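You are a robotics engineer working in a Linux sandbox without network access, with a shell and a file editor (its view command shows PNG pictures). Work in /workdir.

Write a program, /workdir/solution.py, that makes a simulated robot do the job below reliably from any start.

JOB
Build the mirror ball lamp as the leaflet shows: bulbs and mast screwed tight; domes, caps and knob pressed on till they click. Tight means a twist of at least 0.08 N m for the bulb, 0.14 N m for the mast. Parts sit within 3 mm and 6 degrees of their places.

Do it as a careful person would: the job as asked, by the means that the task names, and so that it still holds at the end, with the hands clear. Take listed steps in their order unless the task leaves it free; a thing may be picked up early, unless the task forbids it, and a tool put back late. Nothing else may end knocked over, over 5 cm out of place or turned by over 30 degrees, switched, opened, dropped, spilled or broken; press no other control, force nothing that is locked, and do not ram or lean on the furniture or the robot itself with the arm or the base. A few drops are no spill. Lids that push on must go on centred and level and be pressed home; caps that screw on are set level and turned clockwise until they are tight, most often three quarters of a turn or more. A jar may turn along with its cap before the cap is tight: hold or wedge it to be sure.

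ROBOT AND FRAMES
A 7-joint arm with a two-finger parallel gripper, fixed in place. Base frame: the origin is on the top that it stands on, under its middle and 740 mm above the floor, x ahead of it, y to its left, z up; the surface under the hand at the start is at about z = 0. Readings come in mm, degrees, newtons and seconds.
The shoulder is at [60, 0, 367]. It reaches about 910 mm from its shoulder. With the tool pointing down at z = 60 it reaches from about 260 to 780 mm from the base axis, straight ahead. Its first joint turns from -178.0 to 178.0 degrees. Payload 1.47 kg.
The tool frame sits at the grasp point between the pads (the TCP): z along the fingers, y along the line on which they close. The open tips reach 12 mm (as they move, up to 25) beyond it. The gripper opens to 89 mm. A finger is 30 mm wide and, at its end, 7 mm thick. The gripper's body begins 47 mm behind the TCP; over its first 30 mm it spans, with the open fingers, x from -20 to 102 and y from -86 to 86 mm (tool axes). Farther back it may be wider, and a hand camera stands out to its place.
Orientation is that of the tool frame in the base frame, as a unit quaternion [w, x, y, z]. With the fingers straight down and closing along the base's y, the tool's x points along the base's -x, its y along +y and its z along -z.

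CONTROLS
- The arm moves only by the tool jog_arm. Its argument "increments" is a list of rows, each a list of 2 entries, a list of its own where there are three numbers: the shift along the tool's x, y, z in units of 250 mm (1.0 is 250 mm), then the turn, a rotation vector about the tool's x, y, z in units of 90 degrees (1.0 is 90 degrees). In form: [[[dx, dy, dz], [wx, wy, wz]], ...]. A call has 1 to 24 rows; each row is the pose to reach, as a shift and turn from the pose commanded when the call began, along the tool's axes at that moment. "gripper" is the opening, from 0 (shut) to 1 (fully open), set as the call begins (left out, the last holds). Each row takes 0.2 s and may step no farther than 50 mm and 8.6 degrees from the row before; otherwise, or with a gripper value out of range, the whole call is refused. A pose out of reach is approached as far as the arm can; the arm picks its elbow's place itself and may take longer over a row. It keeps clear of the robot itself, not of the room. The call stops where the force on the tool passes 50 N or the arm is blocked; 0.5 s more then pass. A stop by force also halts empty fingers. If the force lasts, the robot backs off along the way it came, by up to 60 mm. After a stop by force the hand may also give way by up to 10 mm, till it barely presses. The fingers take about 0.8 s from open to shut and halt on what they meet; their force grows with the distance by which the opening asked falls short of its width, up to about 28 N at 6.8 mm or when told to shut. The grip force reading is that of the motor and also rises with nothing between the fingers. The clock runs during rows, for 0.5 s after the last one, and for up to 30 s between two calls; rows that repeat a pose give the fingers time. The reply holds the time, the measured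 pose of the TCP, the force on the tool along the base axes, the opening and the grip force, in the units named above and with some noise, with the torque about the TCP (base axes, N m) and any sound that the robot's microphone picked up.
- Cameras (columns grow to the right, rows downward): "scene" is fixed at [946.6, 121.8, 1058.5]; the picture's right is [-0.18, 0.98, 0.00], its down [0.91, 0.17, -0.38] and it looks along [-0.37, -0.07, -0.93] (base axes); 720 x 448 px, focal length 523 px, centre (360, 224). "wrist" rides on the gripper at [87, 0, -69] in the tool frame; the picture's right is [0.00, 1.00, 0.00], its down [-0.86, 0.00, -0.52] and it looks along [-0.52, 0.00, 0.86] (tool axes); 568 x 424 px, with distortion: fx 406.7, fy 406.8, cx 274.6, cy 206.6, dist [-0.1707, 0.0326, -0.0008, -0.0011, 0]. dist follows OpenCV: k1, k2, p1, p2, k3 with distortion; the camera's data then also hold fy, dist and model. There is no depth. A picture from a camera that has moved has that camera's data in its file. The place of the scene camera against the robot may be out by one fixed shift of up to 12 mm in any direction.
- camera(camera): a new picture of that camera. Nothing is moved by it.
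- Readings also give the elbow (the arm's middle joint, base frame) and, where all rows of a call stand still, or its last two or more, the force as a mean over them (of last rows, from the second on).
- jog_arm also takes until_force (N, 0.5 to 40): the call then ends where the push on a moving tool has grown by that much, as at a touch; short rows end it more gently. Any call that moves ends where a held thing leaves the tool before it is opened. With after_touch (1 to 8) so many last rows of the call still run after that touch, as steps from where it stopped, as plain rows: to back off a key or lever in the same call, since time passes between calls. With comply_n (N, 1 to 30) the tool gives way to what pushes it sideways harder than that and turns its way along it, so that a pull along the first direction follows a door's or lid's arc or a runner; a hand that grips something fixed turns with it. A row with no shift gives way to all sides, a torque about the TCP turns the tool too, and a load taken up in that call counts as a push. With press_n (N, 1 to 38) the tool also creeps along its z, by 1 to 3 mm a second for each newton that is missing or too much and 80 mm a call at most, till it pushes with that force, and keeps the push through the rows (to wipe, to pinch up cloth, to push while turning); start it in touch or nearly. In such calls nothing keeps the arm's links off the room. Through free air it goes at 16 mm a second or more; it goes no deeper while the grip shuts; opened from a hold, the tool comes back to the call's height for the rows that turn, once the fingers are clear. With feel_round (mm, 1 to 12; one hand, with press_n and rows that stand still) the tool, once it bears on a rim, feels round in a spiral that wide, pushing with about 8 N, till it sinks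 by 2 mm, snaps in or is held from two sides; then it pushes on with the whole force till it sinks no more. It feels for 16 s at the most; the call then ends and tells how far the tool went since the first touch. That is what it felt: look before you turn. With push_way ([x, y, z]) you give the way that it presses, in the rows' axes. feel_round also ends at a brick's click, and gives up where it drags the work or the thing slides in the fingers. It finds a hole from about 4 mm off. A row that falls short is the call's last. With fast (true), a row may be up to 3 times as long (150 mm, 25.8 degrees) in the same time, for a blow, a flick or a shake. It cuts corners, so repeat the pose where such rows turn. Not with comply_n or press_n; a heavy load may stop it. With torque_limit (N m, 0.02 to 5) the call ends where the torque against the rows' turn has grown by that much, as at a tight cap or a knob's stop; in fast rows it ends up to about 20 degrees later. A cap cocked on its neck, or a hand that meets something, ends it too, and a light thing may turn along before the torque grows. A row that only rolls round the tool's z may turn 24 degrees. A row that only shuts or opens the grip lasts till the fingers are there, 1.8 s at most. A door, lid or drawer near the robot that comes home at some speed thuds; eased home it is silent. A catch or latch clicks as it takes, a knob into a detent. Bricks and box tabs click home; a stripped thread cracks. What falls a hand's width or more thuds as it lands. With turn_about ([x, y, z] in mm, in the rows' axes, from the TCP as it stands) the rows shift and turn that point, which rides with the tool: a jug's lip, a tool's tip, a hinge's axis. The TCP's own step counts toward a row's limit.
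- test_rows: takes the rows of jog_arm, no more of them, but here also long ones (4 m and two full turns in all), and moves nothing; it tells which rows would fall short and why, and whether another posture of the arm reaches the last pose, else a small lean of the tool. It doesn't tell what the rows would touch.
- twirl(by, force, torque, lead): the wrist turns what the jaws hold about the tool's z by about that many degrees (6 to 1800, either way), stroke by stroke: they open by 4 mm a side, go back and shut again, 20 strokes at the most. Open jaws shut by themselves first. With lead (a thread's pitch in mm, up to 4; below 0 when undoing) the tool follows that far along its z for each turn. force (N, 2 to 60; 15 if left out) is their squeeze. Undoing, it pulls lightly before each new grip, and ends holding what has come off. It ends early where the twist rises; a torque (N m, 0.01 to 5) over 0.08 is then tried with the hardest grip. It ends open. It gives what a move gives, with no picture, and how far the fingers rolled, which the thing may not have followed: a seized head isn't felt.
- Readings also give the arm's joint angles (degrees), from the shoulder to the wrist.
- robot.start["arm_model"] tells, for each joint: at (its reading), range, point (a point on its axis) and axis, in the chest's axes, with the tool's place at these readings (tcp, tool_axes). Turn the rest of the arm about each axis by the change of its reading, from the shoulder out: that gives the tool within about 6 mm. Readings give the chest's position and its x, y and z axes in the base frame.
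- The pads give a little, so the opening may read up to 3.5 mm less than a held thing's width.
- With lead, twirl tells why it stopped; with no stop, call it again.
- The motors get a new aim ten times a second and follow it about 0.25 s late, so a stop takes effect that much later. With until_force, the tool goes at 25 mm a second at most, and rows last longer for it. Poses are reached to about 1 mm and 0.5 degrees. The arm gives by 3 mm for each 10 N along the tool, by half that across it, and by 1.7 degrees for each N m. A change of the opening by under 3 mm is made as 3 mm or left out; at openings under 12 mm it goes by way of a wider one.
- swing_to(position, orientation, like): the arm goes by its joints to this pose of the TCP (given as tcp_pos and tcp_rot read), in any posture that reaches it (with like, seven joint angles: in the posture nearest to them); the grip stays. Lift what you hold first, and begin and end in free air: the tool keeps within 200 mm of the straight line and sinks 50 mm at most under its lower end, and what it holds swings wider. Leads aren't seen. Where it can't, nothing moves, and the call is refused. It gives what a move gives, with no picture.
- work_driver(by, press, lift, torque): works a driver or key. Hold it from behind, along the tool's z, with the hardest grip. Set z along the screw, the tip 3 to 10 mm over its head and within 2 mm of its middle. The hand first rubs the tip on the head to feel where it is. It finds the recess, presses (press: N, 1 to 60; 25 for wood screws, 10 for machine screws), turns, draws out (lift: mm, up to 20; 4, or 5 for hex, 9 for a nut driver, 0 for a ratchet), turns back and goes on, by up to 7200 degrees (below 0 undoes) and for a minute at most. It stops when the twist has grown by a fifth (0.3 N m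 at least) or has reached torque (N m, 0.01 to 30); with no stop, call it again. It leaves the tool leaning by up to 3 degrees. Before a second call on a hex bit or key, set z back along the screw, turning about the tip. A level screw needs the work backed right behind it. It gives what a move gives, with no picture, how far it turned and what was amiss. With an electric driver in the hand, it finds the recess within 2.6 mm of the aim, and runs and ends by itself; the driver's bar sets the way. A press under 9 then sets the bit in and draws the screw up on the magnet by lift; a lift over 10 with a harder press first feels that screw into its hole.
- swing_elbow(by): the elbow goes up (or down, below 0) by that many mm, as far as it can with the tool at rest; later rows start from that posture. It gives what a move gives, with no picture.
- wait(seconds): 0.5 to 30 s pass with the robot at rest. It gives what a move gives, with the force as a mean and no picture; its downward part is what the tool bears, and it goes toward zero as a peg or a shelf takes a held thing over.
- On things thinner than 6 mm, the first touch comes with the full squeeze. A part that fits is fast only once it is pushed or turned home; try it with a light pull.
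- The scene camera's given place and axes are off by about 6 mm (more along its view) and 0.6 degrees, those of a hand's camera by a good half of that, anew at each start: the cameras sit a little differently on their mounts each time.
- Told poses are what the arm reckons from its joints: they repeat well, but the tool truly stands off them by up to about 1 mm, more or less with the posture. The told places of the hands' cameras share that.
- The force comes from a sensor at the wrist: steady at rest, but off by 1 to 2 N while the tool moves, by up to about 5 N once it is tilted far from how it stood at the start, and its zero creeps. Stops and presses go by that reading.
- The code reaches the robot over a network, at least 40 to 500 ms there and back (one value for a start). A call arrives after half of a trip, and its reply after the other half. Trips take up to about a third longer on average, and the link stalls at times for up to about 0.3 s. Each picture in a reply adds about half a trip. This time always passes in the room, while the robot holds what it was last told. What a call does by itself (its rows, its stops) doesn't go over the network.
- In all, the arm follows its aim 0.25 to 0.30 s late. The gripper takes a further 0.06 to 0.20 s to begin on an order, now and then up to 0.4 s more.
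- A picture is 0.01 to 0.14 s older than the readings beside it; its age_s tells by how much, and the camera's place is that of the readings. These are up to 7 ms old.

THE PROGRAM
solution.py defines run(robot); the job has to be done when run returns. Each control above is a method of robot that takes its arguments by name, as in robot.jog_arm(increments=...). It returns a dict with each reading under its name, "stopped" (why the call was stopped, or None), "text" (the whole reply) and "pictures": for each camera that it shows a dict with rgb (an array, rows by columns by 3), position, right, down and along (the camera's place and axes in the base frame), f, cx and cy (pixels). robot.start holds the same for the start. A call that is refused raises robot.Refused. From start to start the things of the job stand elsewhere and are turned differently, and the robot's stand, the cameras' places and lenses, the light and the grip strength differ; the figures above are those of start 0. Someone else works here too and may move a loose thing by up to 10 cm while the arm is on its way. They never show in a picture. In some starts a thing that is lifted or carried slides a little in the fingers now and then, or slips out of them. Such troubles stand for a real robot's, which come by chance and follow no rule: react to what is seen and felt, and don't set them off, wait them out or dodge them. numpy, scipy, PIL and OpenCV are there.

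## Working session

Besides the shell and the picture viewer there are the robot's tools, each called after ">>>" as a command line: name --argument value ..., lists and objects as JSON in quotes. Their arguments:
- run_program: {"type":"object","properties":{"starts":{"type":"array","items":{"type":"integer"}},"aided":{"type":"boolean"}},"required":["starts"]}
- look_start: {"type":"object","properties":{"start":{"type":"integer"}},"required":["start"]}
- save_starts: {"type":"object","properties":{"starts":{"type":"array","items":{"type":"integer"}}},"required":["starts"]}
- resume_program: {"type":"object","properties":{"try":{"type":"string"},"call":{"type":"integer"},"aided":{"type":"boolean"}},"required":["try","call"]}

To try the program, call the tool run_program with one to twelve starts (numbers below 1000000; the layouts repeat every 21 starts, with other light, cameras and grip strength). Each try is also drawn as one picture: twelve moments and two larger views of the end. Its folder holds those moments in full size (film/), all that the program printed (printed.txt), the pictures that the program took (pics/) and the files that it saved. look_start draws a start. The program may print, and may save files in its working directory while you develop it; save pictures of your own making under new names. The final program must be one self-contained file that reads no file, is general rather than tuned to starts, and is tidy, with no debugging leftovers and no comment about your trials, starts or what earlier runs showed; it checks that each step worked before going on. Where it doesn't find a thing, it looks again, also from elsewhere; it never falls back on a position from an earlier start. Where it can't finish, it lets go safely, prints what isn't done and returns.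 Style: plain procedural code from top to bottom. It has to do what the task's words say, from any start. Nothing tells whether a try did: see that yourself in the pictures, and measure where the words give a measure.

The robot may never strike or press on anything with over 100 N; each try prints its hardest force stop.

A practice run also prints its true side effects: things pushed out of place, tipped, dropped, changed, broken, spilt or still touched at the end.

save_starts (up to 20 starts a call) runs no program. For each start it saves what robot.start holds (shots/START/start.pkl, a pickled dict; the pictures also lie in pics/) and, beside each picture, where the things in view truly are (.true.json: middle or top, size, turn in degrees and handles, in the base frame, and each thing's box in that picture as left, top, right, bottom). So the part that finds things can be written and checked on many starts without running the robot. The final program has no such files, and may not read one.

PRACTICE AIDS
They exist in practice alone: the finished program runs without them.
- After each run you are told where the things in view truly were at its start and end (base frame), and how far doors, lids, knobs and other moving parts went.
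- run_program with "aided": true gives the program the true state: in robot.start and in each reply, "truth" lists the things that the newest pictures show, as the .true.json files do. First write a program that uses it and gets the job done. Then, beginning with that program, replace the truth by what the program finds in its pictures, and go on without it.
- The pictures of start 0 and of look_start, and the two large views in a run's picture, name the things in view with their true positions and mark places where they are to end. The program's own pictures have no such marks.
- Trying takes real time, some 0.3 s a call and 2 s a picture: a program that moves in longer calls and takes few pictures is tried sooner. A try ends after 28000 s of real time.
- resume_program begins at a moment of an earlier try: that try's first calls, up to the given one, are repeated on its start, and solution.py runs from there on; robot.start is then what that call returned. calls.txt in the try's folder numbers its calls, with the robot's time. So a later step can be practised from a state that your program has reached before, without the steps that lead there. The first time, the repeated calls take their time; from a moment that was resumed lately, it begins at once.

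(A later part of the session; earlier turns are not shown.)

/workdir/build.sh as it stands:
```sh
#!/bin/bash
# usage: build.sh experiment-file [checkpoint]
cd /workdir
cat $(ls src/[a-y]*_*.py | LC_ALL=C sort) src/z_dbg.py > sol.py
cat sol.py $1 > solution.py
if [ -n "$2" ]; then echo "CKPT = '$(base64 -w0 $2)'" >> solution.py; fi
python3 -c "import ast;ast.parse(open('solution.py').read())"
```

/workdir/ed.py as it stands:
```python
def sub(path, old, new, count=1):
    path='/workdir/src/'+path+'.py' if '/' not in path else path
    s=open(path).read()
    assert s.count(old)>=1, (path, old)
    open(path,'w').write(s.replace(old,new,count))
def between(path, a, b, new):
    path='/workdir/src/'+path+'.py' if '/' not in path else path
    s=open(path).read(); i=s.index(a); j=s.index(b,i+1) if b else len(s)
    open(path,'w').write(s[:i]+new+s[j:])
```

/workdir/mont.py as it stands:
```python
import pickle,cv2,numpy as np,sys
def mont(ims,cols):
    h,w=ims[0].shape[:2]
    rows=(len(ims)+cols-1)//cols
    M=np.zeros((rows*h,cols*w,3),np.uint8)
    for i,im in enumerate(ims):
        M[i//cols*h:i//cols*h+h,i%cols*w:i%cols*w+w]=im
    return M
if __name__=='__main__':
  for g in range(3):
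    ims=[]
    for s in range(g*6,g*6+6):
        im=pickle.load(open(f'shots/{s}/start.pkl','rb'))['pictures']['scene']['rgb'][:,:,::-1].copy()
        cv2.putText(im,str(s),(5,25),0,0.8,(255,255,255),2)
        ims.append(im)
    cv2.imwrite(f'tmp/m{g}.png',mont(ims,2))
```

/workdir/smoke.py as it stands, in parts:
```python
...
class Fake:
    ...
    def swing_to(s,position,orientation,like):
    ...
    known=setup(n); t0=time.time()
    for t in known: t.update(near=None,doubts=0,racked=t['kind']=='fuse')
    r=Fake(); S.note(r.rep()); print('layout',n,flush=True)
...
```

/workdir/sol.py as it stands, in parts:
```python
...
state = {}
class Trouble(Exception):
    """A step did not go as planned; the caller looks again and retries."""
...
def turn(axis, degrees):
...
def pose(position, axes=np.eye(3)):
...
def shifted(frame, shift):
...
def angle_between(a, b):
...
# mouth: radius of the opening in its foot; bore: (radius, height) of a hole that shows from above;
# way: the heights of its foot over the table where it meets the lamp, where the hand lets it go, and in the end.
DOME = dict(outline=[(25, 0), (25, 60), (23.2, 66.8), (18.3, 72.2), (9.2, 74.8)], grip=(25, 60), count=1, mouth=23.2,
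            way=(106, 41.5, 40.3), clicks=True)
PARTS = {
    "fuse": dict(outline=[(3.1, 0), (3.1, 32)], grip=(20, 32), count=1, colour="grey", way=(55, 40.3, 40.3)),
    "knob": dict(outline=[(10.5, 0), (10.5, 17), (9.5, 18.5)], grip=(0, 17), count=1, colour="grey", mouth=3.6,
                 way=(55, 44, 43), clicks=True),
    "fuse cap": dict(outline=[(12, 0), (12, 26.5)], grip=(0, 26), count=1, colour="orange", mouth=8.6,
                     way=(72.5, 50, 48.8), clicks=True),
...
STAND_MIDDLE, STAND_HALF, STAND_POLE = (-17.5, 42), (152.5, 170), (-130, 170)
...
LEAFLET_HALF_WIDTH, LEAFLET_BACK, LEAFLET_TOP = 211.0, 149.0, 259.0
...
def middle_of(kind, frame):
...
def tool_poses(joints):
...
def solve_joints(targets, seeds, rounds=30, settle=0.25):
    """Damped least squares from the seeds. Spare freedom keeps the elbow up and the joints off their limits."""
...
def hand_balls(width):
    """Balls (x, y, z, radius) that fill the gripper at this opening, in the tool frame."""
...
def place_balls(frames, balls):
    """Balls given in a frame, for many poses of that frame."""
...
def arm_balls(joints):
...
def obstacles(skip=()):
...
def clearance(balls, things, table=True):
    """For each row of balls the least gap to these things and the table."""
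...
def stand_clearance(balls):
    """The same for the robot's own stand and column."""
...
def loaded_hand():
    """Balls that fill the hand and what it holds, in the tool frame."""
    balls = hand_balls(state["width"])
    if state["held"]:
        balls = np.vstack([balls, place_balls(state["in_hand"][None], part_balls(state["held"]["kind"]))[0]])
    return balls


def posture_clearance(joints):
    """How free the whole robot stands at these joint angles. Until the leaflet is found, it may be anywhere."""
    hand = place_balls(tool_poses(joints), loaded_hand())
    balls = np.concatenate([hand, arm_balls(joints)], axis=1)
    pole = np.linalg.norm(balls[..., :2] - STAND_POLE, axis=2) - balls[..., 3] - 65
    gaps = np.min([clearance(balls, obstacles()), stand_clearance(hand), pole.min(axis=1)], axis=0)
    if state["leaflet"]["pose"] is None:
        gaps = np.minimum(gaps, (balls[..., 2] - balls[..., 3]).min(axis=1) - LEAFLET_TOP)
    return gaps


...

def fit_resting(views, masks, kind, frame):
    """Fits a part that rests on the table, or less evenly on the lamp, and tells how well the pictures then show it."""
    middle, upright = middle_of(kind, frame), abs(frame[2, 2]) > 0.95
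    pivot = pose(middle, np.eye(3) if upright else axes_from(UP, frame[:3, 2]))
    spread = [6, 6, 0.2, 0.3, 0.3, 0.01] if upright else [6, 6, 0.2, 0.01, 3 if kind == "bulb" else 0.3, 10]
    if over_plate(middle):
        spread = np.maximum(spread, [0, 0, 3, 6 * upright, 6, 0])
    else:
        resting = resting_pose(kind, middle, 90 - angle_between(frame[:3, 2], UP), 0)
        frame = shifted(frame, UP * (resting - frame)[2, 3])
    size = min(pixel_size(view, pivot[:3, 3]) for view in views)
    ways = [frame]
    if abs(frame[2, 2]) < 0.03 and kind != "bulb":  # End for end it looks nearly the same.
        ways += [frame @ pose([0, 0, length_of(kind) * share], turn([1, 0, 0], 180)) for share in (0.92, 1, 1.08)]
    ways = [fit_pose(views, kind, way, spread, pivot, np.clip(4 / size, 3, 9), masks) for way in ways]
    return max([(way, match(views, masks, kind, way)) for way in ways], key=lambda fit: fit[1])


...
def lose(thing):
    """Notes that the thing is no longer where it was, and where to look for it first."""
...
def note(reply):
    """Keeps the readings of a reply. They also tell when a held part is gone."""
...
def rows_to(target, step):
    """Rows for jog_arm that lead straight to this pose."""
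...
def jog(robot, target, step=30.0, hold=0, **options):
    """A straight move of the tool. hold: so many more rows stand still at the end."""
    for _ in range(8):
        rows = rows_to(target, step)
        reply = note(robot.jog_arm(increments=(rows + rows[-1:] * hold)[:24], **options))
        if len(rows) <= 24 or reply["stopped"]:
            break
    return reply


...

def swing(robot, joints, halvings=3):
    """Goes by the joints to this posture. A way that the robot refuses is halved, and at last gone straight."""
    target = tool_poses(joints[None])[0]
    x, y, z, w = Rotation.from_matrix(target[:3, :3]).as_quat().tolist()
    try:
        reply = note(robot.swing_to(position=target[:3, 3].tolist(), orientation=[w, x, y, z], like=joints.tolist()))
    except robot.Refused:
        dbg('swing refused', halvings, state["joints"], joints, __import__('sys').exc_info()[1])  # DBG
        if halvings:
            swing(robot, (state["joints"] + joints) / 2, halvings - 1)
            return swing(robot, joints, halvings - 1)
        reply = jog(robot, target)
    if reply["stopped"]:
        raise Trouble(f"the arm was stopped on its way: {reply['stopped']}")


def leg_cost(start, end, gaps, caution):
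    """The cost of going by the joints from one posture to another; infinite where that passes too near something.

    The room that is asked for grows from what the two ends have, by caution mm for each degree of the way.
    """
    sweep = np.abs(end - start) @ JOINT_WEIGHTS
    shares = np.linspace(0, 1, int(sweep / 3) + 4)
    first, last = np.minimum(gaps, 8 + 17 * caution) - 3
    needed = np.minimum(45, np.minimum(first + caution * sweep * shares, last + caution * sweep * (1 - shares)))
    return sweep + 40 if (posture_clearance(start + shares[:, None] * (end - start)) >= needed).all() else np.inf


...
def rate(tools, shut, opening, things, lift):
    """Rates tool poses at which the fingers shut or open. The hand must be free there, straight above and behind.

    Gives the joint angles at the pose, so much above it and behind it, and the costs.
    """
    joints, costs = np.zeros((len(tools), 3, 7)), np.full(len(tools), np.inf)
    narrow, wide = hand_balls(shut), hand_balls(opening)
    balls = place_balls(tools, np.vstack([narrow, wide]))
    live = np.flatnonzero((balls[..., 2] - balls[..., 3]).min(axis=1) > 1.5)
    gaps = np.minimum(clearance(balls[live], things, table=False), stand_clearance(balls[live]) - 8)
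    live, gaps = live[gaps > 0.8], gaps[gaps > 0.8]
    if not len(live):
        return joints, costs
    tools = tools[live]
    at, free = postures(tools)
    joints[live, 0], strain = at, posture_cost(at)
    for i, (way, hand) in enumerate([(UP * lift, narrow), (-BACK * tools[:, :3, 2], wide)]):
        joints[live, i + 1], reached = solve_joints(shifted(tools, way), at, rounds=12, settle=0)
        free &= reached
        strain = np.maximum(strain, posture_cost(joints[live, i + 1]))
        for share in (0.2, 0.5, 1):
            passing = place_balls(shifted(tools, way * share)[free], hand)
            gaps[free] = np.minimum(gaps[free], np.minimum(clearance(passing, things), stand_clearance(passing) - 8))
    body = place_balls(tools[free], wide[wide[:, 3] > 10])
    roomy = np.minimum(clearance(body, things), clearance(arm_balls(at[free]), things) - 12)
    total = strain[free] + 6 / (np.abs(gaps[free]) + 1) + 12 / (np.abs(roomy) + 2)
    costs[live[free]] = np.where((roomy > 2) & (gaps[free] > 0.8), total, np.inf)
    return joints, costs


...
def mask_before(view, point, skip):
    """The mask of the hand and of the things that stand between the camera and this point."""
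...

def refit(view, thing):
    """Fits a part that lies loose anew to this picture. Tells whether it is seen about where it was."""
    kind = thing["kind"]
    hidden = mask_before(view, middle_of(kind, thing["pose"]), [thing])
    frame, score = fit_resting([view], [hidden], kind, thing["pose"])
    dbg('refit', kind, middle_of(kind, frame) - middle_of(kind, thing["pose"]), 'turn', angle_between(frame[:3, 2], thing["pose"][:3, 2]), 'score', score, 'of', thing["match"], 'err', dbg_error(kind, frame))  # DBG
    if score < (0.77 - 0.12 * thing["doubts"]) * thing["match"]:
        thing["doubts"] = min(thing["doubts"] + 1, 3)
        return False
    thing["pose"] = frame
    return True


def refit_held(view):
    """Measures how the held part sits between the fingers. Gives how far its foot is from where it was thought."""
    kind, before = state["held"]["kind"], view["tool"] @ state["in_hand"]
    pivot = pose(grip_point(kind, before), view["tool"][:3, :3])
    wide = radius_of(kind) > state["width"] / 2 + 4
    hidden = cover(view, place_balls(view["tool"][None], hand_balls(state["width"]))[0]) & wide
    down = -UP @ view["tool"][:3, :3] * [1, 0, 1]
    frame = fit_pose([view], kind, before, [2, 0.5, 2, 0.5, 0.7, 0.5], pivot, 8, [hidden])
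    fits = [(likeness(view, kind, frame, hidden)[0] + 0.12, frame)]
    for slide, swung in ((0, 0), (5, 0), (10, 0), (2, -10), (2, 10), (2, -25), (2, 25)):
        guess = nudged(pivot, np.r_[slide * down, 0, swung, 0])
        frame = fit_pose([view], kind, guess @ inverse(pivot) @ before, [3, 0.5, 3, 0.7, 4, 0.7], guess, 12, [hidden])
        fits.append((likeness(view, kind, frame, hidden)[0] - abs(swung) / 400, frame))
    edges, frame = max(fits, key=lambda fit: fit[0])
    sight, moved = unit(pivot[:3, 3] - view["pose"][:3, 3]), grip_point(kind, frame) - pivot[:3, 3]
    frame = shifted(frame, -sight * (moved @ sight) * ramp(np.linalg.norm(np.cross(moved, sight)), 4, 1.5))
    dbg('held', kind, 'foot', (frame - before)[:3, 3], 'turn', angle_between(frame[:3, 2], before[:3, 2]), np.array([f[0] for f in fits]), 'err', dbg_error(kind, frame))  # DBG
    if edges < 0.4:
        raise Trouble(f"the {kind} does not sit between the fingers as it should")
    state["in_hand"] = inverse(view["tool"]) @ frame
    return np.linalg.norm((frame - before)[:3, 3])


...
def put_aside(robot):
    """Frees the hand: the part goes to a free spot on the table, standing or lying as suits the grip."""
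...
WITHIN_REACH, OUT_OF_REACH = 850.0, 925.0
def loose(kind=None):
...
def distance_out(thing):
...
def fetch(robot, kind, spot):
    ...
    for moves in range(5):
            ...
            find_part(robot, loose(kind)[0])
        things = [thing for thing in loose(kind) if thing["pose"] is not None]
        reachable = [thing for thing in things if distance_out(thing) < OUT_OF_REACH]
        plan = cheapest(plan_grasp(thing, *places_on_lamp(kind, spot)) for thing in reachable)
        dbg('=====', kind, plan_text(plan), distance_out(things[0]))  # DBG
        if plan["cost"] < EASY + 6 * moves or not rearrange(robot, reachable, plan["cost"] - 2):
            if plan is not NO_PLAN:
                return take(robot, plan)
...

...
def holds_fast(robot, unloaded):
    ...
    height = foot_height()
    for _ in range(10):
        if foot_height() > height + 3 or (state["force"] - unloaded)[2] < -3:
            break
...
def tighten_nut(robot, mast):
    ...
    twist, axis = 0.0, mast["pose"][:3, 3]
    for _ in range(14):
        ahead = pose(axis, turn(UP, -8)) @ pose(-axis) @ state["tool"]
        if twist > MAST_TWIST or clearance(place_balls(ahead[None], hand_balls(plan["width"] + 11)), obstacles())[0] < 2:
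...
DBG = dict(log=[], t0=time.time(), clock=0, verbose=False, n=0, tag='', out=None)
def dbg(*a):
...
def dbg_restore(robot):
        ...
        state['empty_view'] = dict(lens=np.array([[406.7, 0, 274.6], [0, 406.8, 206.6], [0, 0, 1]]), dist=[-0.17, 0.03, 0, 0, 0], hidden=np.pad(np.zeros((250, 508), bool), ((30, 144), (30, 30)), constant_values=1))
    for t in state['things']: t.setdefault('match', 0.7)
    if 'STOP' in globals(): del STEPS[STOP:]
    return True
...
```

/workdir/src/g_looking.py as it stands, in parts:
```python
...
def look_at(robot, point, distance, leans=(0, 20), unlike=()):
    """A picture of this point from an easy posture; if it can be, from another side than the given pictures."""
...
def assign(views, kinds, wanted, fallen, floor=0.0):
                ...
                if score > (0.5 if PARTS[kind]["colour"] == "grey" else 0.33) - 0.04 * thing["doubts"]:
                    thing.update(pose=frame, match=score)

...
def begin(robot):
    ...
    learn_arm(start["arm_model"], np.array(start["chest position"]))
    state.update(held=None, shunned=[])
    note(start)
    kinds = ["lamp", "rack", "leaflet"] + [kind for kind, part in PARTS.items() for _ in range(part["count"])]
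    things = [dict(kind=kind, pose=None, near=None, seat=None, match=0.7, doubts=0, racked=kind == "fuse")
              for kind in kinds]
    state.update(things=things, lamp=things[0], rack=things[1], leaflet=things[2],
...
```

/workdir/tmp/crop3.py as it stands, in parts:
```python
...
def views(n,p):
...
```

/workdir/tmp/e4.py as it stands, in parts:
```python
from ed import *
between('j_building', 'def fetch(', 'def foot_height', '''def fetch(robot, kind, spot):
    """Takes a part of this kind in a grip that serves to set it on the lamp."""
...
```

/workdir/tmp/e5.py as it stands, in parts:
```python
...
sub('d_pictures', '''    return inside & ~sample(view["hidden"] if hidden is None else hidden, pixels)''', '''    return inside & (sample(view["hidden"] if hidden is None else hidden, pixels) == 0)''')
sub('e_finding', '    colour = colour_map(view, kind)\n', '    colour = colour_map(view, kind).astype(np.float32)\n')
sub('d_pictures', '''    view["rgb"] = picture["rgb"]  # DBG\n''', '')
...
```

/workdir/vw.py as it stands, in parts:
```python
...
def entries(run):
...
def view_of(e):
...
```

View /workdir/tmp/o.png

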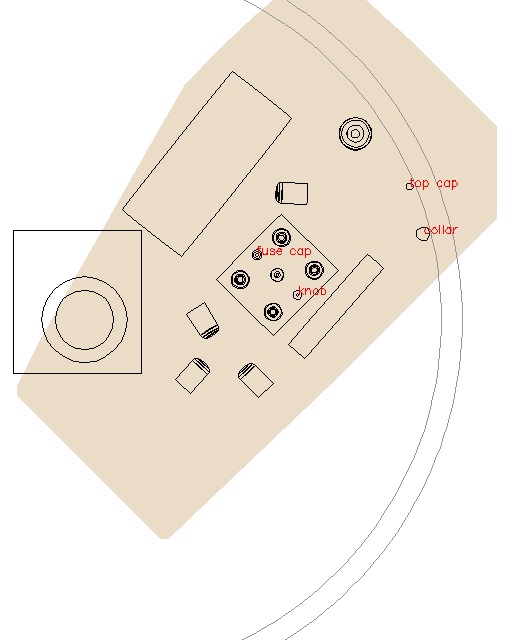

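```bash
cd /workdir; grep -l "leant" runs/*/dbg.txt; cat > t_self.py <<'EOF'
import glob,re,json
from vw import *
E=entries('026_start72'); S.state.update(E[-1]['state'])
def gaps(q):
    q=np.array(q,float)[None]; b=S.arm_balls(q); links=np.sort(S.state['link_balls'][:,0])
    hand=S.place_balls(S.tool_poses(q),S.hand_balls(50))
    return [round(float(S.stand_clearance(b[:,links==k])[0])) for k in (4,5,6)]+[round(float(S.stand_clearance(hand)[0]))]
for l in open('runs/026_start72/dbg.txt'):
    m=re.search(r'refused (\d) (\[.*?\]) (\[.*?\])',l)
    if m: print(m[1],gaps(json.loads(m[2])),gaps(json.loads(m[3])))
rows=[]
for d in glob.glob('runs/02[1-6]_start*/views.pkl'):
    for e in entries(d.split('/')[1]):
        g=gaps(e['joints']); rows.append((min(g[:3]),g,d.split('/')[1],e['n'],e['tag'],e['joints'].round().tolist()))
for r in sorted(rows)[:14]: print(r[1:])
EOF
python3 t_self.py
```

```text
runs/026_start63/dbg.txt
runs/026_start72/dbg.txt
3 [120, 79, 85, 204] [134, 15, 15, 117]
2 [136, 52, 55, 178] [134, 15, 15, 117]
1 [136, 52, 55, 178] [138, 34, 36, 154]
0 [137, 43, 46, 169] [138, 34, 36, 154]
1 [129, 40, 38, 154] [134, 15, 15, 117]
0 [129, 40, 38, 154] [132, 28, 26, 136]
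0 [91, 93, 43, 136] [134, 15, 15, 117]
([25, 37, 8, 69], '023_start47', 145, '', [175.0, -17.0, -43.0, 133.0, 21.0, 54.0, -86.0])
([97, 91, 19, 106], '022_start21', 13, '', [116.0, -29.0, -2.0, 151.0, -44.0, 74.0, 99.0])
([27, 62, 87, 188], '023_start44', 21, '', [-85.0, -37.0, 0.0, 155.0, 35.0, 48.0, -75.0])
([30, 147, 156, 195], '023_start45', 760, 'hover ball', [-50.0, -40.0, 4.0, 151.0, -31.0, 63.0, 86.0])
([31, 94, 126, 212], '023_start44', 5, '', [-65.0, -33.0, -5.0, 150.0, 27.0, 54.0, -49.0])
([37, 95, 113, 111], '023_start53', 16, '', [-92.0, -37.0, -2.0, 149.0, 24.0, 86.0, -129.0])
([86, 93, 39, 116], '026_start72', 397, 'pre blue dome', [91.0, 75.0, -51.0, 176.0, -3.0, -41.0, 111.0])
([94, 41, 52, 69], '022_start38', 453, 'pre blue dome', [-8.0, 9.0, 5.0, 173.0, 60.0, -26.0, 145.0])
([96, 43, 54, 69], '022_start38', 693, 'pre green dome', [-8.0, 9.0, 6.0, 173.0, 61.0, -26.0, 144.0])
([45, 128, 159, 260], '023_start45', 820, 'after top cap', [-61.0, -32.0, -2.0, 145.0, 23.0, 42.0, -47.0])
([118, 94, 45, 119], '026_start73', 243, 'hover bulb', [-107.0, 52.0, 10.0, 152.0, -73.0, -66.0, -27.0])
([86, 49, 82, 97], '023_start47', 171, '', [-4.0, -54.0, -6.0, 164.0, 32.0, 89.0, -100.0])
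([101, 50, 74, 59], '023_start47', 906, 'pre green dome', [-21.0, 4.0, -7.0, 168.0, 81.0, 43.0, 34.0])
([54, 69, 68, 84], '023_start46', 18, '', [-95.0, -60.0, -5.0, 161.0, 10.0, 73.0, -71.0])
```

```bash
cd /workdir; grep -B3 -A2 "leant" runs/026_start63/dbg.txt | cut -c1-190; cat > t_post.py <<'EOF'
import sys
from vw import *
E=entries(sys.argv[1])
for e in E:
    if int(sys.argv[2])<=e['n']<=int(sys.argv[3]):
        S.state.update(e['state']); q=e['joints'][None]; b=S.arm_balls(q)[0]
        print(e['n'],e['tag'],e['joints'].round(),e['tool'][:3,3].round(),e['tool'][:3,2].round(2),{t['kind']:round(S.clearance(b[None],[t],table=False)[0]) for t in S.obstacles() if S.clearance(b[None],[t],table=False)[0]<70},'pole',round((np.linalg.norm(b[:,:2]-S.STAND_POLE,axis=1)-b[:,3]).min()))
EOF
python3 t_post.py 026_start72 380 398
```

```text
388|957 held mast foot [-0.6,-0.14,-0.13] turn 0.34 [0.74,0.58,0.65,0.64,0.61,0.49,0.54,0.13] err -
394|968    . z 97.8 F [0.5,-0.8,-0.3] T [-0.05,-0.07,-0.01] w 14.1 {'stopped': 'row 12: touch'}
394|968 down [-0.7,-0.4,50.4] [-0.5,-0.4,0.7]
397|973    . z 125.5 F [1.0,-0.5,-0.7] T [-0.03,-0.03,-0.04] w 20.0 {'the wrist leant on something,up to 4 N': ''}
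400|977 lamp [1.1,0.0,1.0] edges 0.91 share 0.45 1
400|977 seated mast [0.12,-0.66,-0.27] [0.67,0.95,1.0] err -
380 after mast [  5.  34.   0. 100.  12.  74.  18.] [514.  89. 143.] [-0.48  0.15 -0.87] {} pole 217
397 pre blue dome [ 91.  75. -51. 176.  -3. -41. 111.] [352. -88.  84.] [ 0.54 -0.55 -0.64] {'leaflet': 35} pole 125
```

```bash
cd /workdir; cat >> t_post.py <<'EOF'
e=[e for e in E if e['n']==int(sys.argv[2])][0]; S.state.update(e['state'])
T=S.shifted(e['tool'],S.UP*(97.8-e['tool'][2,3]))
for back in (0,40,80):
    q=S.solve_joints(S.shifted(T,-T[:3,2]*back)[None],e['joints'][None],settle=0)[0]; b=S.arm_balls(q); h=S.place_balls(S.tool_poses(q),S.hand_balls(20))
    print(back,q.round(),{t['kind']:round(S.clearance(b,[t],table=False)[0]) for t in S.obstacles() if S.clearance(b,[t],table=False)[0]<70},'hand',{t['kind']:round(S.clearance(h,[t],table=False)[0]) for t in S.obstacles() if S.clearance(h,[t],table=False)[0]<50},'table',S.clearance(b,[]).round(),'stand',S.stand_clearance(b).round(),S.stand_clearance(h).round())
EOF
python3 t_post.py 026_start63 388 400; sed -n 393,399p runs/026_start63/calls.txt
```

```text
388 hover mast [ 76.  37. -31. 128. -75.  55. 157.] [505. 166. 140.] [ 0.71 -0.62 -0.34] {'leaflet': 39} pole 164
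400 after mast [ 20.   4.  -2. 118.   0.  57. 105.] [517. 155. 290.] [ 0.01  0.   -1.  ] {} pole 195
0 [[ 74.  45. -29. 125. -74.  52. 161.]] {'leaflet': 18, 'red dome': 66} hand {'lamp': 19, 'fuse': 28, 'fuse cap': 23, 'reflector': 40, 'bulb': 14, 'red dome': 31} table [80.] stand [-65.] [218.]
40 [[ 78.  41. -27. 126. -70.  57. 159.]] {'leaflet': -8} hand {'lamp': 41, 'fuse': 28, 'fuse cap': 21, 'reflector': 45, 'bulb': 34, 'red dome': 38} table [80.] stand [-68.] [199.]
80 [[ 81.  38. -25. 127. -66.  61. 157.]] {'leaflet': -34} hand {'lamp': 49, 'fuse': 34, 'fuse cap': 29, 'bulb': 44} table [80.] stand [-72.] [186.]
393 969.4 s jog_arm
394 971.4 s jog_arm
395 972.7 s jog_arm
396 974.5 s swing_to
397 976.8 s swing_to
398 977.0 s camera
399 980.1 s jog_arm
```

```bash
cd /workdir; cat > tmp/e6.py <<'EOF'
from ed import *
between('c_room', 'def posture_clearance', None, '''def arm_clearance(joints, things):
    """How free the arm is of these things and the table. It keeps farther off its own column and the pole."""
    balls = arm_balls(joints)
    pole = np.linalg.norm(balls[..., :2] - STAND_POLE, axis=2) - balls[..., 3]
    forearm = balls[:, state["link_balls"][:, 0] > 4]
    return np.min([clearance(balls, things), pole.min(axis=1) - 62, stand_clearance(forearm) - 32], axis=0)


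def posture_clearance(joints):
    """How free the whole robot stands at these joint angles. Until the leaflet is found, it may be anywhere."""
    hand = place_balls(tool_poses(joints), loaded_hand())
    pole = np.linalg.norm(hand[..., :2] - STAND_POLE, axis=2) - hand[..., 3]
    gaps = np.min([clearance(hand, obstacles()), stand_clearance(hand), pole.min(axis=1) - 65,
                   arm_clearance(joints, obstacles())], axis=0)
    if state["leaflet"]["pose"] is None:
        balls = np.concatenate([hand, arm_balls(joints)], axis=1)
        gaps = np.minimum(gaps, (balls[..., 2] - balls[..., 3]).min(axis=1) - LEAFLET_TOP)
    return gaps


''')
sub('h_planning', '''    roomy = np.minimum(clearance(body, things), clearance(arm_balls(at[free]), things) - 12)
''', '''    arm = arm_clearance(joints[live[free]].reshape(-1, 7), things).reshape(-1, 3).min(axis=1)
    roomy = np.minimum(clearance(body, things), arm - 12)
''')
between('f_motion', 'def swing(', 'def leg_cost', '''def swing(robot, joints, halvings=3):
    """Goes by the joints to this posture. A way that the robot refuses is halved.

    Only out of a posture from which no swing has led yet, a short piece is gone straight instead.
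    """
    target = tool_poses(joints[None])[0]
    x, y, z, w = Rotation.from_matrix(target[:3, :3]).as_quat().tolist()
    try:
        reply = note(robot.swing_to(position=target[:3, 3].tolist(), orientation=[w, x, y, z], like=joints.tolist()))
        state["swung"] = True
    except robot.Refused as refusal:
        dbg('swing refused', halvings, state["joints"], joints, refusal)  # DBG
        if halvings:
            swing(robot, (state["joints"] + joints) / 2, halvings - 1)
            return swing(robot, joints, halvings - 1)
        if state["swung"]:
            raise Trouble(f"the arm can't swing there: {refusal}") from refusal
        reply = jog(robot, target)
    if reply["stopped"]:
        raise Trouble(f"the arm was stopped on its way: {reply['stopped']}")


''')
sub('f_motion', '''    for _ in range(8):
        rows = rows_to(target, step)''', '''    state["swung"] = False
    for _ in range(8):
        rows = rows_to(target, step)''')
sub('f_motion', 'Only out of a posture from which no swing has led yet, a short piece is gone straight instead.', 'Only out of a posture that no swing has led to, a short piece is gone straight instead.')
sub('g_looking', 'state.update(held=None, shunned=[])', 'state.update(held=None, shunned=[], swung=False)')
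sub('e_finding', '''def fit_resting(views, masks, kind, frame):
    """Fits a part that rests on the table, or less evenly on the lamp, and tells how well the pictures then show it."""
''', '''def on_its_side(kind, frame):
    """Whether the part lies so that it looks nearly the same end for end."""
    return abs(frame[2, 2]) < 0.03 and kind != "bulb"


def fit_resting(views, masks, kind, frame, either_way=True):
    """Fits a part that rests on the table, or less evenly on the lamp, and tells how well the pictures then show it."""
''')
sub('e_finding', '''    if abs(frame[2, 2]) < 0.03 and kind != "bulb":  # End for end it looks nearly the same.
''', '''    if either_way and on_its_side(kind, frame):
''')
sub('g_looking', 'thing.update(pose=frame, match=score)', 'thing.update(pose=frame, match=min(score, 0.75), ends_known=not on_its_side(kind, frame))')
sub('g_looking', '''match=0.7, doubts=0, racked=kind == "fuse")
''', '''match=0.7, doubts=0, ends_known=True,
                   racked=kind == "fuse")
''')
sub('i_handling', 'def refit(view, thing):', 'def refit(view, thing, either_way=False):')
sub('i_handling', 'fit_resting([view], [hidden], kind, thing["pose"])', 'fit_resting([view], [hidden], kind, thing["pose"], either_way)')
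sub('i_handling', '''    if score < (0.77 - 0.12 * thing["doubts"]) * thing["match"]:''', '''    expected = 0.3 if PARTS[kind].get("glossy") else thing["match"]
    if score < (0.77 - 0.12 * thing["doubts"]) * expected:''')
sub('i_handling', 'def refit_held(view):', '''def tell_ends(robot, thing):
    """Looks straight down on a part that lies on its side, which shows best which end is which."""
    DBG['tag'] = 'ends ' + thing['kind']  # DBG
    if not refit(look_at(robot, middle_of(thing["kind"], thing["pose"]), 230, (0, 12, 25)), thing, True):
        lose(thing)
        raise Trouble(f"the {thing['kind']} is not where it was")
    thing["ends_known"] = True


def refit_held(view):''')
sub('b_parts', 'way=(106, 41.5, 40.3), clicks=True)', 'way=(106, 41.5, 40.3), clicks=True, glossy=True)')
sub('b_parts', "and in the end.\n", "and in the end;\n# clicks: it has to be pressed on; glossy: it mirrors the table, so that its outline is faint from some sides.\n")
sub('j_building', '''        reachable = [thing for thing in things if distance_out(thing) < OUT_OF_REACH]
''', '''        reachable = [thing for thing in things if distance_out(thing) < OUT_OF_REACH]
        for thing in reachable:
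            if not thing["ends_known"]:
                tell_ends(robot, thing)
''')
sub('j_building', '''            if state["held"]:
                put_aside(robot)
            for thing in loose(kind):''', '''            if thing := state["held"]:
                put_aside(robot)
                lose(thing)
            for thing in loose(kind):''')
sub('j_building', '''    for _ in range(10):
        try:''', '''    for _ in range(14):
        try:''')
sub('z_dbg', "t.setdefault('match', 0.7)\n", "t.setdefault('match', 0.7); t.setdefault('ends_known', not ('dome' in t['kind'] and t['pose'] is not None and abs(t['pose'][2, 2]) < .03))\n    state.setdefault('swung', False)\n")
EOF
PYTHONPATH=. python3 tmp/e6.py; ./build.sh empty.py; sed -i "s/t.update(near=None,doubts=0,racked=t\['kind'\]=='fuse')/t.update(near=None,doubts=0,ends_known=True,racked=t['kind']=='fuse')/" smoke.py
cat > t_ends.py <<'EOF'
import glob
from vw import *
rows=[]
for d in sorted(glob.glob('runs/02[36]_start*/views.pkl')):
    for e in entries(d.split('/')[1]):
        if e['tag'].startswith('pre') and 'dome' in e['tag']:
            kind=e['tag'][4:]; t=[t for t in e['state']['things'] if t['kind']==kind][0]
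            if t['pose'] is None or abs(t['pose'][2,2])>.03: continue
            v=view_of(e); F=t['pose']; h=S.mask_before(v,S.middle_of(kind,F),[t])
            a=S.fit_resting([v],[h],kind,F,False)
            b=max([S.fit_resting([v],[h],kind,F@S.pose([0,0,74.8*s],S.turn([1,0,0],180)),False) for s in (.92,1,1.08)],key=lambda x:x[1])
            ang=S.angle_between(v['pose'][:3,3]-S.middle_of(kind,F),F[:3,2])
            rows.append((round(abs(ang-90)),round(ang),kind[:3],round(float(a[1]),2),round(float(b[1]),2)))
print(' '.join(f'{r[1]}{r[2]}:{r[3]}/{r[4]}' for r in sorted(rows)))
EOF
python3 t_ends.py
```

```text
90blu:0.24/0.39 90yel:0.83/0.62 80gre:0.08/0.06 80yel:0.88/0.49 101blu:0.7/0.47 76red:0.73/0.42 66blu:0.71/0.26 117blu:0.45/0.67 61yel:0.34/0.81 57blu:0.65/0.53 57red:0.7/0.35 51yel:0.9/0.44 43yel:0.82/0.52 42red:0.84/0.47 41blu:0.61/0.5 41blu:0.84/0.6 41yel:0.58/0.43 41yel:0.94/0.57 40yel:0.9/0.55 32blu:0.46/0.55 32blu:0.53/0.52 31blu:0.45/0.54 31blu:0.46/0.55 31blu:0.49/0.51 31blu:0.49/0.55 31blu:0.5/0.51 31blu:0.51/0.57 31blu:0.52/0.48 31blu:0.52/0.55 31blu:0.55/0.57 31blu:0.56/0.55 31blu:0.74/0.63 31yel:0.69/0.54 31yel:0.73/0.62 30blu:0.41/0.46 30blu:0.43/0.48 30blu:0.54/0.54 30gre:0.5/0.55 30gre:0.5/0.55 30gre:0.53/0.55 30gre:0.55/0.55 30gre:0.72/0.58 30gre:0.73/0.77 30gre:0.75/0.8 30gre:0.76/0.8 30gre:0.76/0.8 30gre:0.88/0.64 30yel:0.74/0.52 22gre:0.7/0.65 21gre:0.54/0.51 21red:0.81/0.71
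```

```bash
cd /workdir; sed -i 's/rows.append((round(abs(ang-90))/print(d,e["n"],kind) if a[1]<.3 else None; rows.append((round(abs(ang-90))/' t_ends.py; (python3 t_ends.py | head -2 > tmp/r1.txt &) ; python3 smoke.py 9 | cut -c1-120; cat tmp/r1.txt
```

```text
layout 9
  t 57 clock 582
runs/026_start63/views.pkl 501 green dome
runs/026_start73/views.pkl 622 blue dome
```

>>> run_program --starts '[84,93,94,74,75,76,77]'

```text
start 84: the program ran to its end; ended at 1509 s after 761 calls; force stops 0; side effects: none; picture: runs/027_start84/film.png
truly, at the start (base frame, mm): lamp base middle [518.0, 152.0, 33.0], turned 48.0 degrees; reflector middle [420.0, -124.0, 8.0], turned 40.0 degrees; reflector middle [485.0, -183.0, 8.0], turned -52.0 degrees; reflector middle [348.0, 199.0, 8.0], turned 41.0 degrees; reflector middle [338.0, -225.0, 8.0], turned -22.0 degrees; collar middle [701.0, 190.0, 7.0], turned 160.0 degrees; mirror ball middle [683.0, 315.0, 45.0], turned 44.0 degrees; bulb middle [605.0, -78.0, 13.0], turned 2.0 degrees; red dome middle [425.0, 295.0, 25.0], turned 68.0 degrees; bulb middle [292.0, -31.0, 13.0], turned 145.0 degrees; yellow dome middle [548.0, 495.0, 25.0], turned -127.0 degrees; bulb middle [700.0, 18.0, 13.0], turned -50.0 degrees; green dome middle [385.0, -2.0, 25.0], turned -13.0 degrees; bulb middle [559.0, -121.0, 13.0], turned -57.0 degrees; blue dome middle [264.0, -165.0, 25.0], turned 68.0 degrees; fuse cap middle [850.0, 269.0, 14.0], turned -22.0 degrees
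truly, at the end (base frame, mm): lamp base middle [517.0, 152.0, 33.0], turned 48.0 degrees; mirror ball middle [517.0, 151.0, 150.0], turned -12.0 degrees; red dome middle [512.0, 63.0, 78.0], turned -56.0 degrees; yellow dome middle [605.0, 167.0, 78.0], turned -72.0 degrees; green dome middle [523.0, 241.0, 78.0], turned 94.0 degrees; blue dome middle [430.0, 136.0, 78.0], turned 118.0 degrees; fuse cap middle [467.0, 197.0, 62.0], turned 100.0 degrees; speed knob middle [568.0, 106.0, 53.0], turned -46.0 degrees; mast middle [517.0, 152.0, 128.0], turned -55.0 degrees; tip cap middle [517.0, 152.0, 205.0], turned 6.0 degrees; bulb rack middle [595.0, 13.0, 9.0], turned 45.0 degrees; leaflet middle [277.0, 376.0, 133.0], turned 44.0 degrees
mast: there is no way to take the mast
blue dome: a move was stopped: stopped in row 4: the held thing left the tool; the commanded pose is now the measured one
blue dome: the blue dome slipped out of the fingers
The lamp is built.

start 93: the program ran to its end; ended at 1423 s after 639 calls; force stops 0; side effects: none; picture: runs/027_start93/film.png
truly, at the start (base frame, mm): lamp base middle [460.0, 106.0, 33.0], turned 45.0 degrees; reflector middle [442.0, -227.0, 8.0], turned -85.0 degrees; reflector middle [384.0, -278.0, 8.0], turned -62.0 degrees; reflector middle [190.0, -194.0, 8.0], turned 35.0 degrees; reflector middle [245.0, 76.0, 8.0], turned -174.0 degrees; fuse middle [676.0, 121.0, 21.0], turned 49.0 degrees; collar middle [806.0, 205.0, 7.0], turned 67.0 degrees; mirror ball middle [646.0, 443.0, 45.0], turned 43.0 degrees; bulb middle [335.0, -241.0, 13.0], turned 134.0 degrees; red dome middle [286.0, -4.0, 25.0], turned -58.0 degrees; bulb middle [701.0, 18.0, 13.0], turned 111.0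 degrees; yellow dome middle [494.0, 302.0, 25.0], turned 178.0 degrees; bulb middle [755.0, 152.0, 13.0], turned 152.0 degrees; green dome middle [258.0, -130.0, 25.0], turned 47.0 degrees; bulb middle [496.0, -174.0, 13.0], turned -21.0 degrees; blue dome middle [407.0, -141.0, 25.0], turned 136.0 degrees
truly, at the end (base frame, mm): lamp base middle [459.0, 106.0, 33.0], turned 45.0 degrees; mirror ball middle [459.0, 105.0, 150.0], turned 38.0 degrees; red dome middle [449.0, 17.0, 78.0], turned -15.0 degrees; yellow dome middle [548.0, 116.0, 78.0], turned -55.0 degrees; green dome middle [470.0, 194.0, 78.0], turned 91.0 degrees; blue dome middle [371.0, 95.0, 78.0], turned 61.0 degrees; fuse cap middle [411.0, 154.0, 62.0], turned 142.0 degrees; speed knob middle [507.0, 58.0, 53.0], turned -31.0 degrees; tip cap middle [459.0, 106.0, 205.0], turned -146.0 degrees; bulb rack middle [599.0, 32.0, 9.0], turned 49.0 degrees
The lamp is built.

start 94: the program ran to its end; ended at 131 s after 60 calls; force stops 1, the hardest at 50 N; side effects: none; picture: runs/027_start94/film.png
truly, at the start (base frame, mm): lamp base middle [318.0, -389.0, 33.0], turned -45.0 degrees; reflector middle [40.0, -400.0, 8.0], turned 82.0 degrees; reflector middle [110.0, -211.0, 8.0], turned 3.0 degrees; reflector middle [62.0, -281.0, 8.0], turned 120.0 degrees; reflector middle [-2.0, -327.0, 8.0], turned -101.0 degrees; fuse middle [276.0, -594.0, 21.0], turned -45.0 degrees; collar middle [186.0, -598.0, 7.0], turned 44.0 degrees; mirror ball middle [519.0, -438.0, 45.0], turned 151.0 degrees; bulb middle [286.0, -548.0, 13.0], turned 44.0 degrees; red dome middle [283.0, -196.0, 25.0], turned 113.0 degrees; bulb middle [73.0, -470.0, 13.0], turned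 -150.0 degrees; yellow dome middle [489.0, -556.0, 25.0], turned -141.0 degrees; bulb middle [146.0, -342.0, 13.0], turned -148.0 degrees; green dome middle [-83.0, -262.0, 25.0], turned 93.0 degrees; bulb middle [383.0, -579.0, 13.0], turned 79.0 degrees; blue dome middle [181.0, -126.0, 25.0], turned 93.0 degrees
truly, at the end (base frame, mm): lamp base middle [313.0, -396.0, 33.0], turned -47.0 degrees; reflector middle [40.0, -400.0, 8.0], turned 82.0 degrees; reflector middle [110.0, -211.0, 8.0], turned 3.0 degrees; reflector middle [62.0, -281.0, 8.0], turned 120.0 degrees; reflector middle [-2.0, -327.0, 8.0], turned -101.0 degrees; fuse middle [197.0, -390.0, 43.0], turned 179.0 degrees; collar middle [186.0, -598.0, 7.0], turned 44.0 degrees; mirror ball middle [440.0, -534.0, 43.0], turned 125.0 degrees; bulb middle [286.0, -548.0, 13.0], turned 44.0 degrees; red dome middle [283.0, -196.0, 25.0], turned 113.0 degrees; bulb middle [73.0, -470.0, 13.0], turned -150.0 degrees; bulb middle [146.0, -342.0, 13.0], turned -148.0 degrees; green dome middle [-83.0, -262.0, 25.0], turned 93.0 degrees; bulb middle [383.0, -579.0, 13.0], turned 79.0 degrees; blue dome middle [181.0, -126.0, 25.0], turned 93.0 degrees; fuse cap middle [451.0, -731.0, 14.0], turned 30.0 degrees
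the arm was stopped on its way: the force on the tool passed its limit at 50 N (the readings are from after the stop); the commanded pose is now the measured one
fuse: the lamp is not to be seen
fuse: there is no way to set the fuse down
fuse: there is no way to set the fuse down
fuse: there is no way to set the fuse down
fuse: there is no way to set the fuse down
fuse: there is no way to set the fuse down
fuse: there is no way to set the fuse down
fuse: there is no way to set the fuse down
fuse: there is no way to set the fuse down
fuse: there is no way to set the fuse down
fuse: there is no way to set the fuse down
fuse: there is no way to set the fuse down
fuse: there is no way to set the fuse down
fuse: there is no way to set the fuse down
there is no way to set the fuse down
Not done: fuse, knob, fuse cap, reflector, reflector, reflector, reflector, bulb, bulb, bulb, bulb, mast, blue dome, green dome, yellow dome, red dome, collar, ball, top cap

start 74: the program ran to its end; ended at 1607 s after 705 calls; force stops 0; side effects: none; picture: runs/027_start74/film.png
truly, at the start (base frame, mm): lamp base middle [530.0, -35.0, 33.0], turned 135.0 degrees; reflector middle [839.0, -123.0, 8.0], turned 83.0 degrees; reflector middle [781.0, -59.0, 8.0], turned 139.0 degrees; reflector middle [806.0, -315.0, 8.0], turned -179.0 degrees; reflector middle [868.0, -58.0, 8.0], turned 44.0 degrees; fuse middle [573.0, 170.0, 21.0], turned 135.0 degrees; collar middle [542.0, 218.0, 7.0], turned 38.0 degrees; mirror ball middle [435.0, 240.0, 45.0], turned -115.0 degrees; bulb middle [474.0, -173.0, 13.0], turned 8.0 degrees; red dome middle [587.0, -215.0, 25.0], turned -146.0 degrees; bulb middle [693.0, -97.0, 13.0], turned -8.0 degrees; yellow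 dome middle [258.0, 30.0, 25.0], turned 145.0 degrees; bulb middle [480.0, 142.0, 13.0], turned -44.0 degrees; green dome middle [635.0, -316.0, 38.0], turned 136.0 degrees; bulb middle [648.0, 204.0, 13.0], turned 3.0 degrees; blue dome middle [731.0, -171.0, 25.0], turned 130.0 degrees
truly, at the end (base frame, mm): lamp base middle [529.0, -36.0, 33.0], turned 135.0 degrees; mirror ball middle [529.0, -37.0, 150.0], turned -175.0 degrees; red dome middle [617.0, -48.0, 78.0], turned 74.0 degrees; yellow dome middle [519.0, 52.0, 78.0], turned 66.0 degrees; green dome middle [441.0, -25.0, 78.0], turned 121.0 degrees; blue dome middle [539.0, -125.0, 78.0], turned -103.0 degrees; fuse cap middle [481.0, -84.0, 62.0], turned 118.0 degrees; speed knob middle [578.0, 11.0, 53.0], turned -17.0 degrees; tip cap middle [529.0, -36.0, 205.0], turned 49.0 degrees; leaflet middle [350.0, -303.0, 133.0], turned 128.0 degrees; bulb rack middle [656.0, 87.0, 9.0], turned 135.0 degrees
bulb: there is no way to set the bulb down
bulb: the bulb is not where it was
The lamp is built.

start 75: the program ran to its end; ended at 1572 s after 688 calls; force stops 0; side effects: none; picture: runs/027_start75/film.png
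truly, at the start (base frame, mm): lamp base middle [413.0, 162.0, 33.0], turned 46.0 degrees; reflector middle [200.0, -174.0, 8.0], turned -77.0 degrees; reflector middle [400.0, -41.0, 8.0], turned -48.0 degrees; reflector middle [283.0, -120.0, 8.0], turned 159.0 degrees; reflector middle [355.0, -94.0, 8.0], turned -139.0 degrees; fuse middle [629.0, 99.0, 21.0], turned 45.0 degrees; collar middle [623.0, 250.0, 7.0], turned 162.0 degrees; mirror ball middle [513.0, 337.0, 45.0], turned 69.0 degrees; bulb middle [673.0, 198.0, 13.0], turned 28.0 degrees; red dome middle [288.0, -230.0, 25.0], turned -136.0 degrees; bulb middle [459.0, 0.0, 13.0], turned -26.0 degrees; yellow dome middle [524.0, 486.0, 25.0], turned -174.0 degrees; bulb middle [419.0, -145.0, 13.0], turned -127.0 degrees; green dome middle [207.0, 51.0, 25.0], turned -126.0 degrees; bulb middle [745.0, 102.0, 11.0], turned -58.0 degrees; blue dome middle [329.0, -5.0, 25.0], turned 132.0 degrees
truly, at the end (base frame, mm): lamp base middle [413.0, 162.0, 33.0], turned 46.0 degrees; mirror ball middle [413.0, 162.0, 150.0], turned 25.0 degrees; red dome middle [404.0, 73.0, 78.0], turned -14.0 degrees; yellow dome middle [502.0, 174.0, 78.0], turned 169.0 degrees; green dome middle [423.0, 250.0, 78.0], turned -48.0 degrees; blue dome middle [325.0, 150.0, 78.0], turned 75.0 degrees; fuse cap middle [365.0, 209.0, 62.0], turned -77.0 degrees; speed knob middle [462.0, 114.0, 53.0], turned -158.0 degrees; tip cap middle [413.0, 162.0, 205.0], turned -14.0 degrees; leaflet middle [242.0, 313.0, 133.0], turned 52.0 degrees; bulb rack middle [547.0, 15.0, 9.0], turned 45.0 degrees
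bulb: the fingers met something on their way to the part
yellow dome: the fingers met something on their way to the part
The lamp is built.

start 76: the program ran to its end; ended at 316 s after 161 calls; force stops 0; side effects: none; picture: runs/027_start76/film.png
truly, at the start (base frame, mm): lamp base middle [424.0, 141.0, 33.0], turned 45.0 degrees; reflector middle [286.0, -245.0, 8.0], turned -50.0 degrees; reflector middle [326.0, 12.0, 8.0], turned -83.0 degrees; reflector middle [577.0, -41.0, 8.0], turned -51.0 degrees; reflector middle [391.0, -93.0, 8.0], turned -157.0 degrees; fuse middle [629.0, 99.0, 21.0], turned 45.0 degrees; collar middle [744.0, 289.0, 7.0], turned 100.0 degrees; mirror ball middle [730.0, 176.0, 45.0], turned -56.0 degrees; bulb middle [479.0, 26.0, 13.0], turned 158.0 degrees; red dome middle [246.0, 66.0, 25.0], turned -157.0 degrees; bulb middle [571.0, 114.0, 13.0], turned 111.0 degrees; yellow dome middle [613.0, 298.0, 25.0], turned 160.0 degrees; bulb middle [529.0, 69.0, 13.0], turned 112.0 degrees; green dome middle [435.0, -169.0, 25.0], turned -154.0 degrees; bulb middle [566.0, 228.0, 13.0], turned 15.0 degrees; blue dome middle [197.0, -227.0, 25.0], turned 25.0 degrees
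truly, at the end (base frame, mm): lamp base middle [424.0, 141.0, 33.0], turned 45.0 degrees; reflector middle [286.0, -245.0, 8.0], turned -50.0 degrees; reflector middle [326.0, 12.0, 8.0], turned -83.0 degrees; reflector middle [577.0, -41.0, 8.0], turned -51.0 degrees; reflector middle [391.0, -93.0, 8.0], turned -157.0 degrees; collar middle [744.0, 289.0, 7.0], turned 100.0 degrees; mirror ball middle [730.0, 176.0, 45.0], turned -56.0 degrees; bulb middle [479.0, 26.0, 13.0], turned 158.0 degrees; red dome middle [246.0, 66.0, 25.0], turned -157.0 degrees; bulb middle [571.0, 114.0, 13.0], turned 111.0 degrees; yellow dome middle [613.0, 298.0, 25.0], turned 160.0 degrees; bulb middle [529.0, 69.0, 13.0], turned 112.0 degrees; green dome middle [435.0, -169.0, 25.0], turned -154.0 degrees; bulb middle [566.0, 228.0, 13.0], turned 15.0 degrees; blue dome middle [197.0, -227.0, 25.0], turned 25.0 degrees; fuse cap middle [668.0, 423.0, 14.0], turned 153.0 degrees
fuse: the fuse is not where it was
fuse: the fuse is not where it was
fuse: the fuse is not where it was
fuse: the fuse is not where it was
fuse: the fuse is not where it was
fuse: the fuse is not where it was
fuse: the fuse is not where it was
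fuse: the fuse is not where it was
fuse: the fuse is not where it was
fuse: the fuse is not where it was
fuse: the fuse is not where it was
fuse: the arm can't swing there: it found no way there; nothing moved
fuse: the fuse is not where it was
fuse: the fuse is not where it was
Not done: fuse, knob, fuse cap, reflector, reflector, reflector, reflector, bulb, bulb, bulb, bulb, mast, blue dome, green dome, yellow dome, red dome, collar, ball, top cap

start 77: the program ran to its end; ended at 1558 s after 666 calls; force stops 0; side effects: none; picture: runs/027_start77/film.png
truly, at the start (base frame, mm): lamp base middle [468.0, 204.0, 33.0], turned 135.0 degrees; reflector middle [410.0, 33.0, 8.0], turned -149.0 degrees; reflector middle [350.0, -21.0, 8.0], turned 26.0 degrees; reflector middle [387.0, -182.0, 8.0], turned -93.0 degrees; reflector middle [324.0, -110.0, 8.0], turned -49.0 degrees; fuse middle [671.0, 138.0, 21.0], turned 46.0 degrees; collar middle [809.0, 291.0, 7.0], turned -27.0 degrees; mirror ball middle [798.0, 413.0, 45.0], turned -55.0 degrees; bulb middle [208.0, -131.0, 13.0], turned 46.0 degrees; red dome middle [423.0, -70.0, 25.0], turned -152.0 degrees; bulb middle [247.0, -216.0, 13.0], turned -118.0 degrees; yellow dome middle [688.0, 234.0, 25.0], turned -57.0 degrees; bulb middle [480.0, -141.0, 13.0], turned -36.0 degrees; green dome middle [234.0, -43.0, 38.0], turned 11.0 degrees; bulb middle [723.0, 99.0, 13.0], turned 152.0 degrees; blue dome middle [305.0, 132.0, 25.0], turned -143.0 degrees
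truly, at the end (base frame, mm): lamp base middle [468.0, 204.0, 33.0], turned 135.0 degrees; collar middle [468.0, 204.0, 99.0], turned 79.0 degrees; mirror ball middle [468.0, 203.0, 150.0], turned 49.0 degrees; red dome middle [556.0, 193.0, 78.0], turned -58.0 degrees; yellow dome middle [457.0, 292.0, 78.0], turned 74.0 degrees; green dome middle [379.0, 214.0, 78.0], turned 131.0 degrees; blue dome middle [479.0, 115.0, 78.0], turned -44.0 degrees; fuse cap middle [420.0, 155.0, 62.0], turned -75.0 degrees; speed knob middle [516.0, 252.0, 53.0], turned -41.0 degrees; mast middle [468.0, 204.0, 128.0], turned -46.0 degrees; tip cap middle [468.0, 204.0, 205.0], turned -10.0 degrees; bulb rack middle [589.0, 54.0, 9.0], turned 46.0 degrees; leaflet middle [211.0, 398.0, 133.0], turned 37.0 degrees
reflector: the fingers did not close on the reflector
The lamp is built.
```

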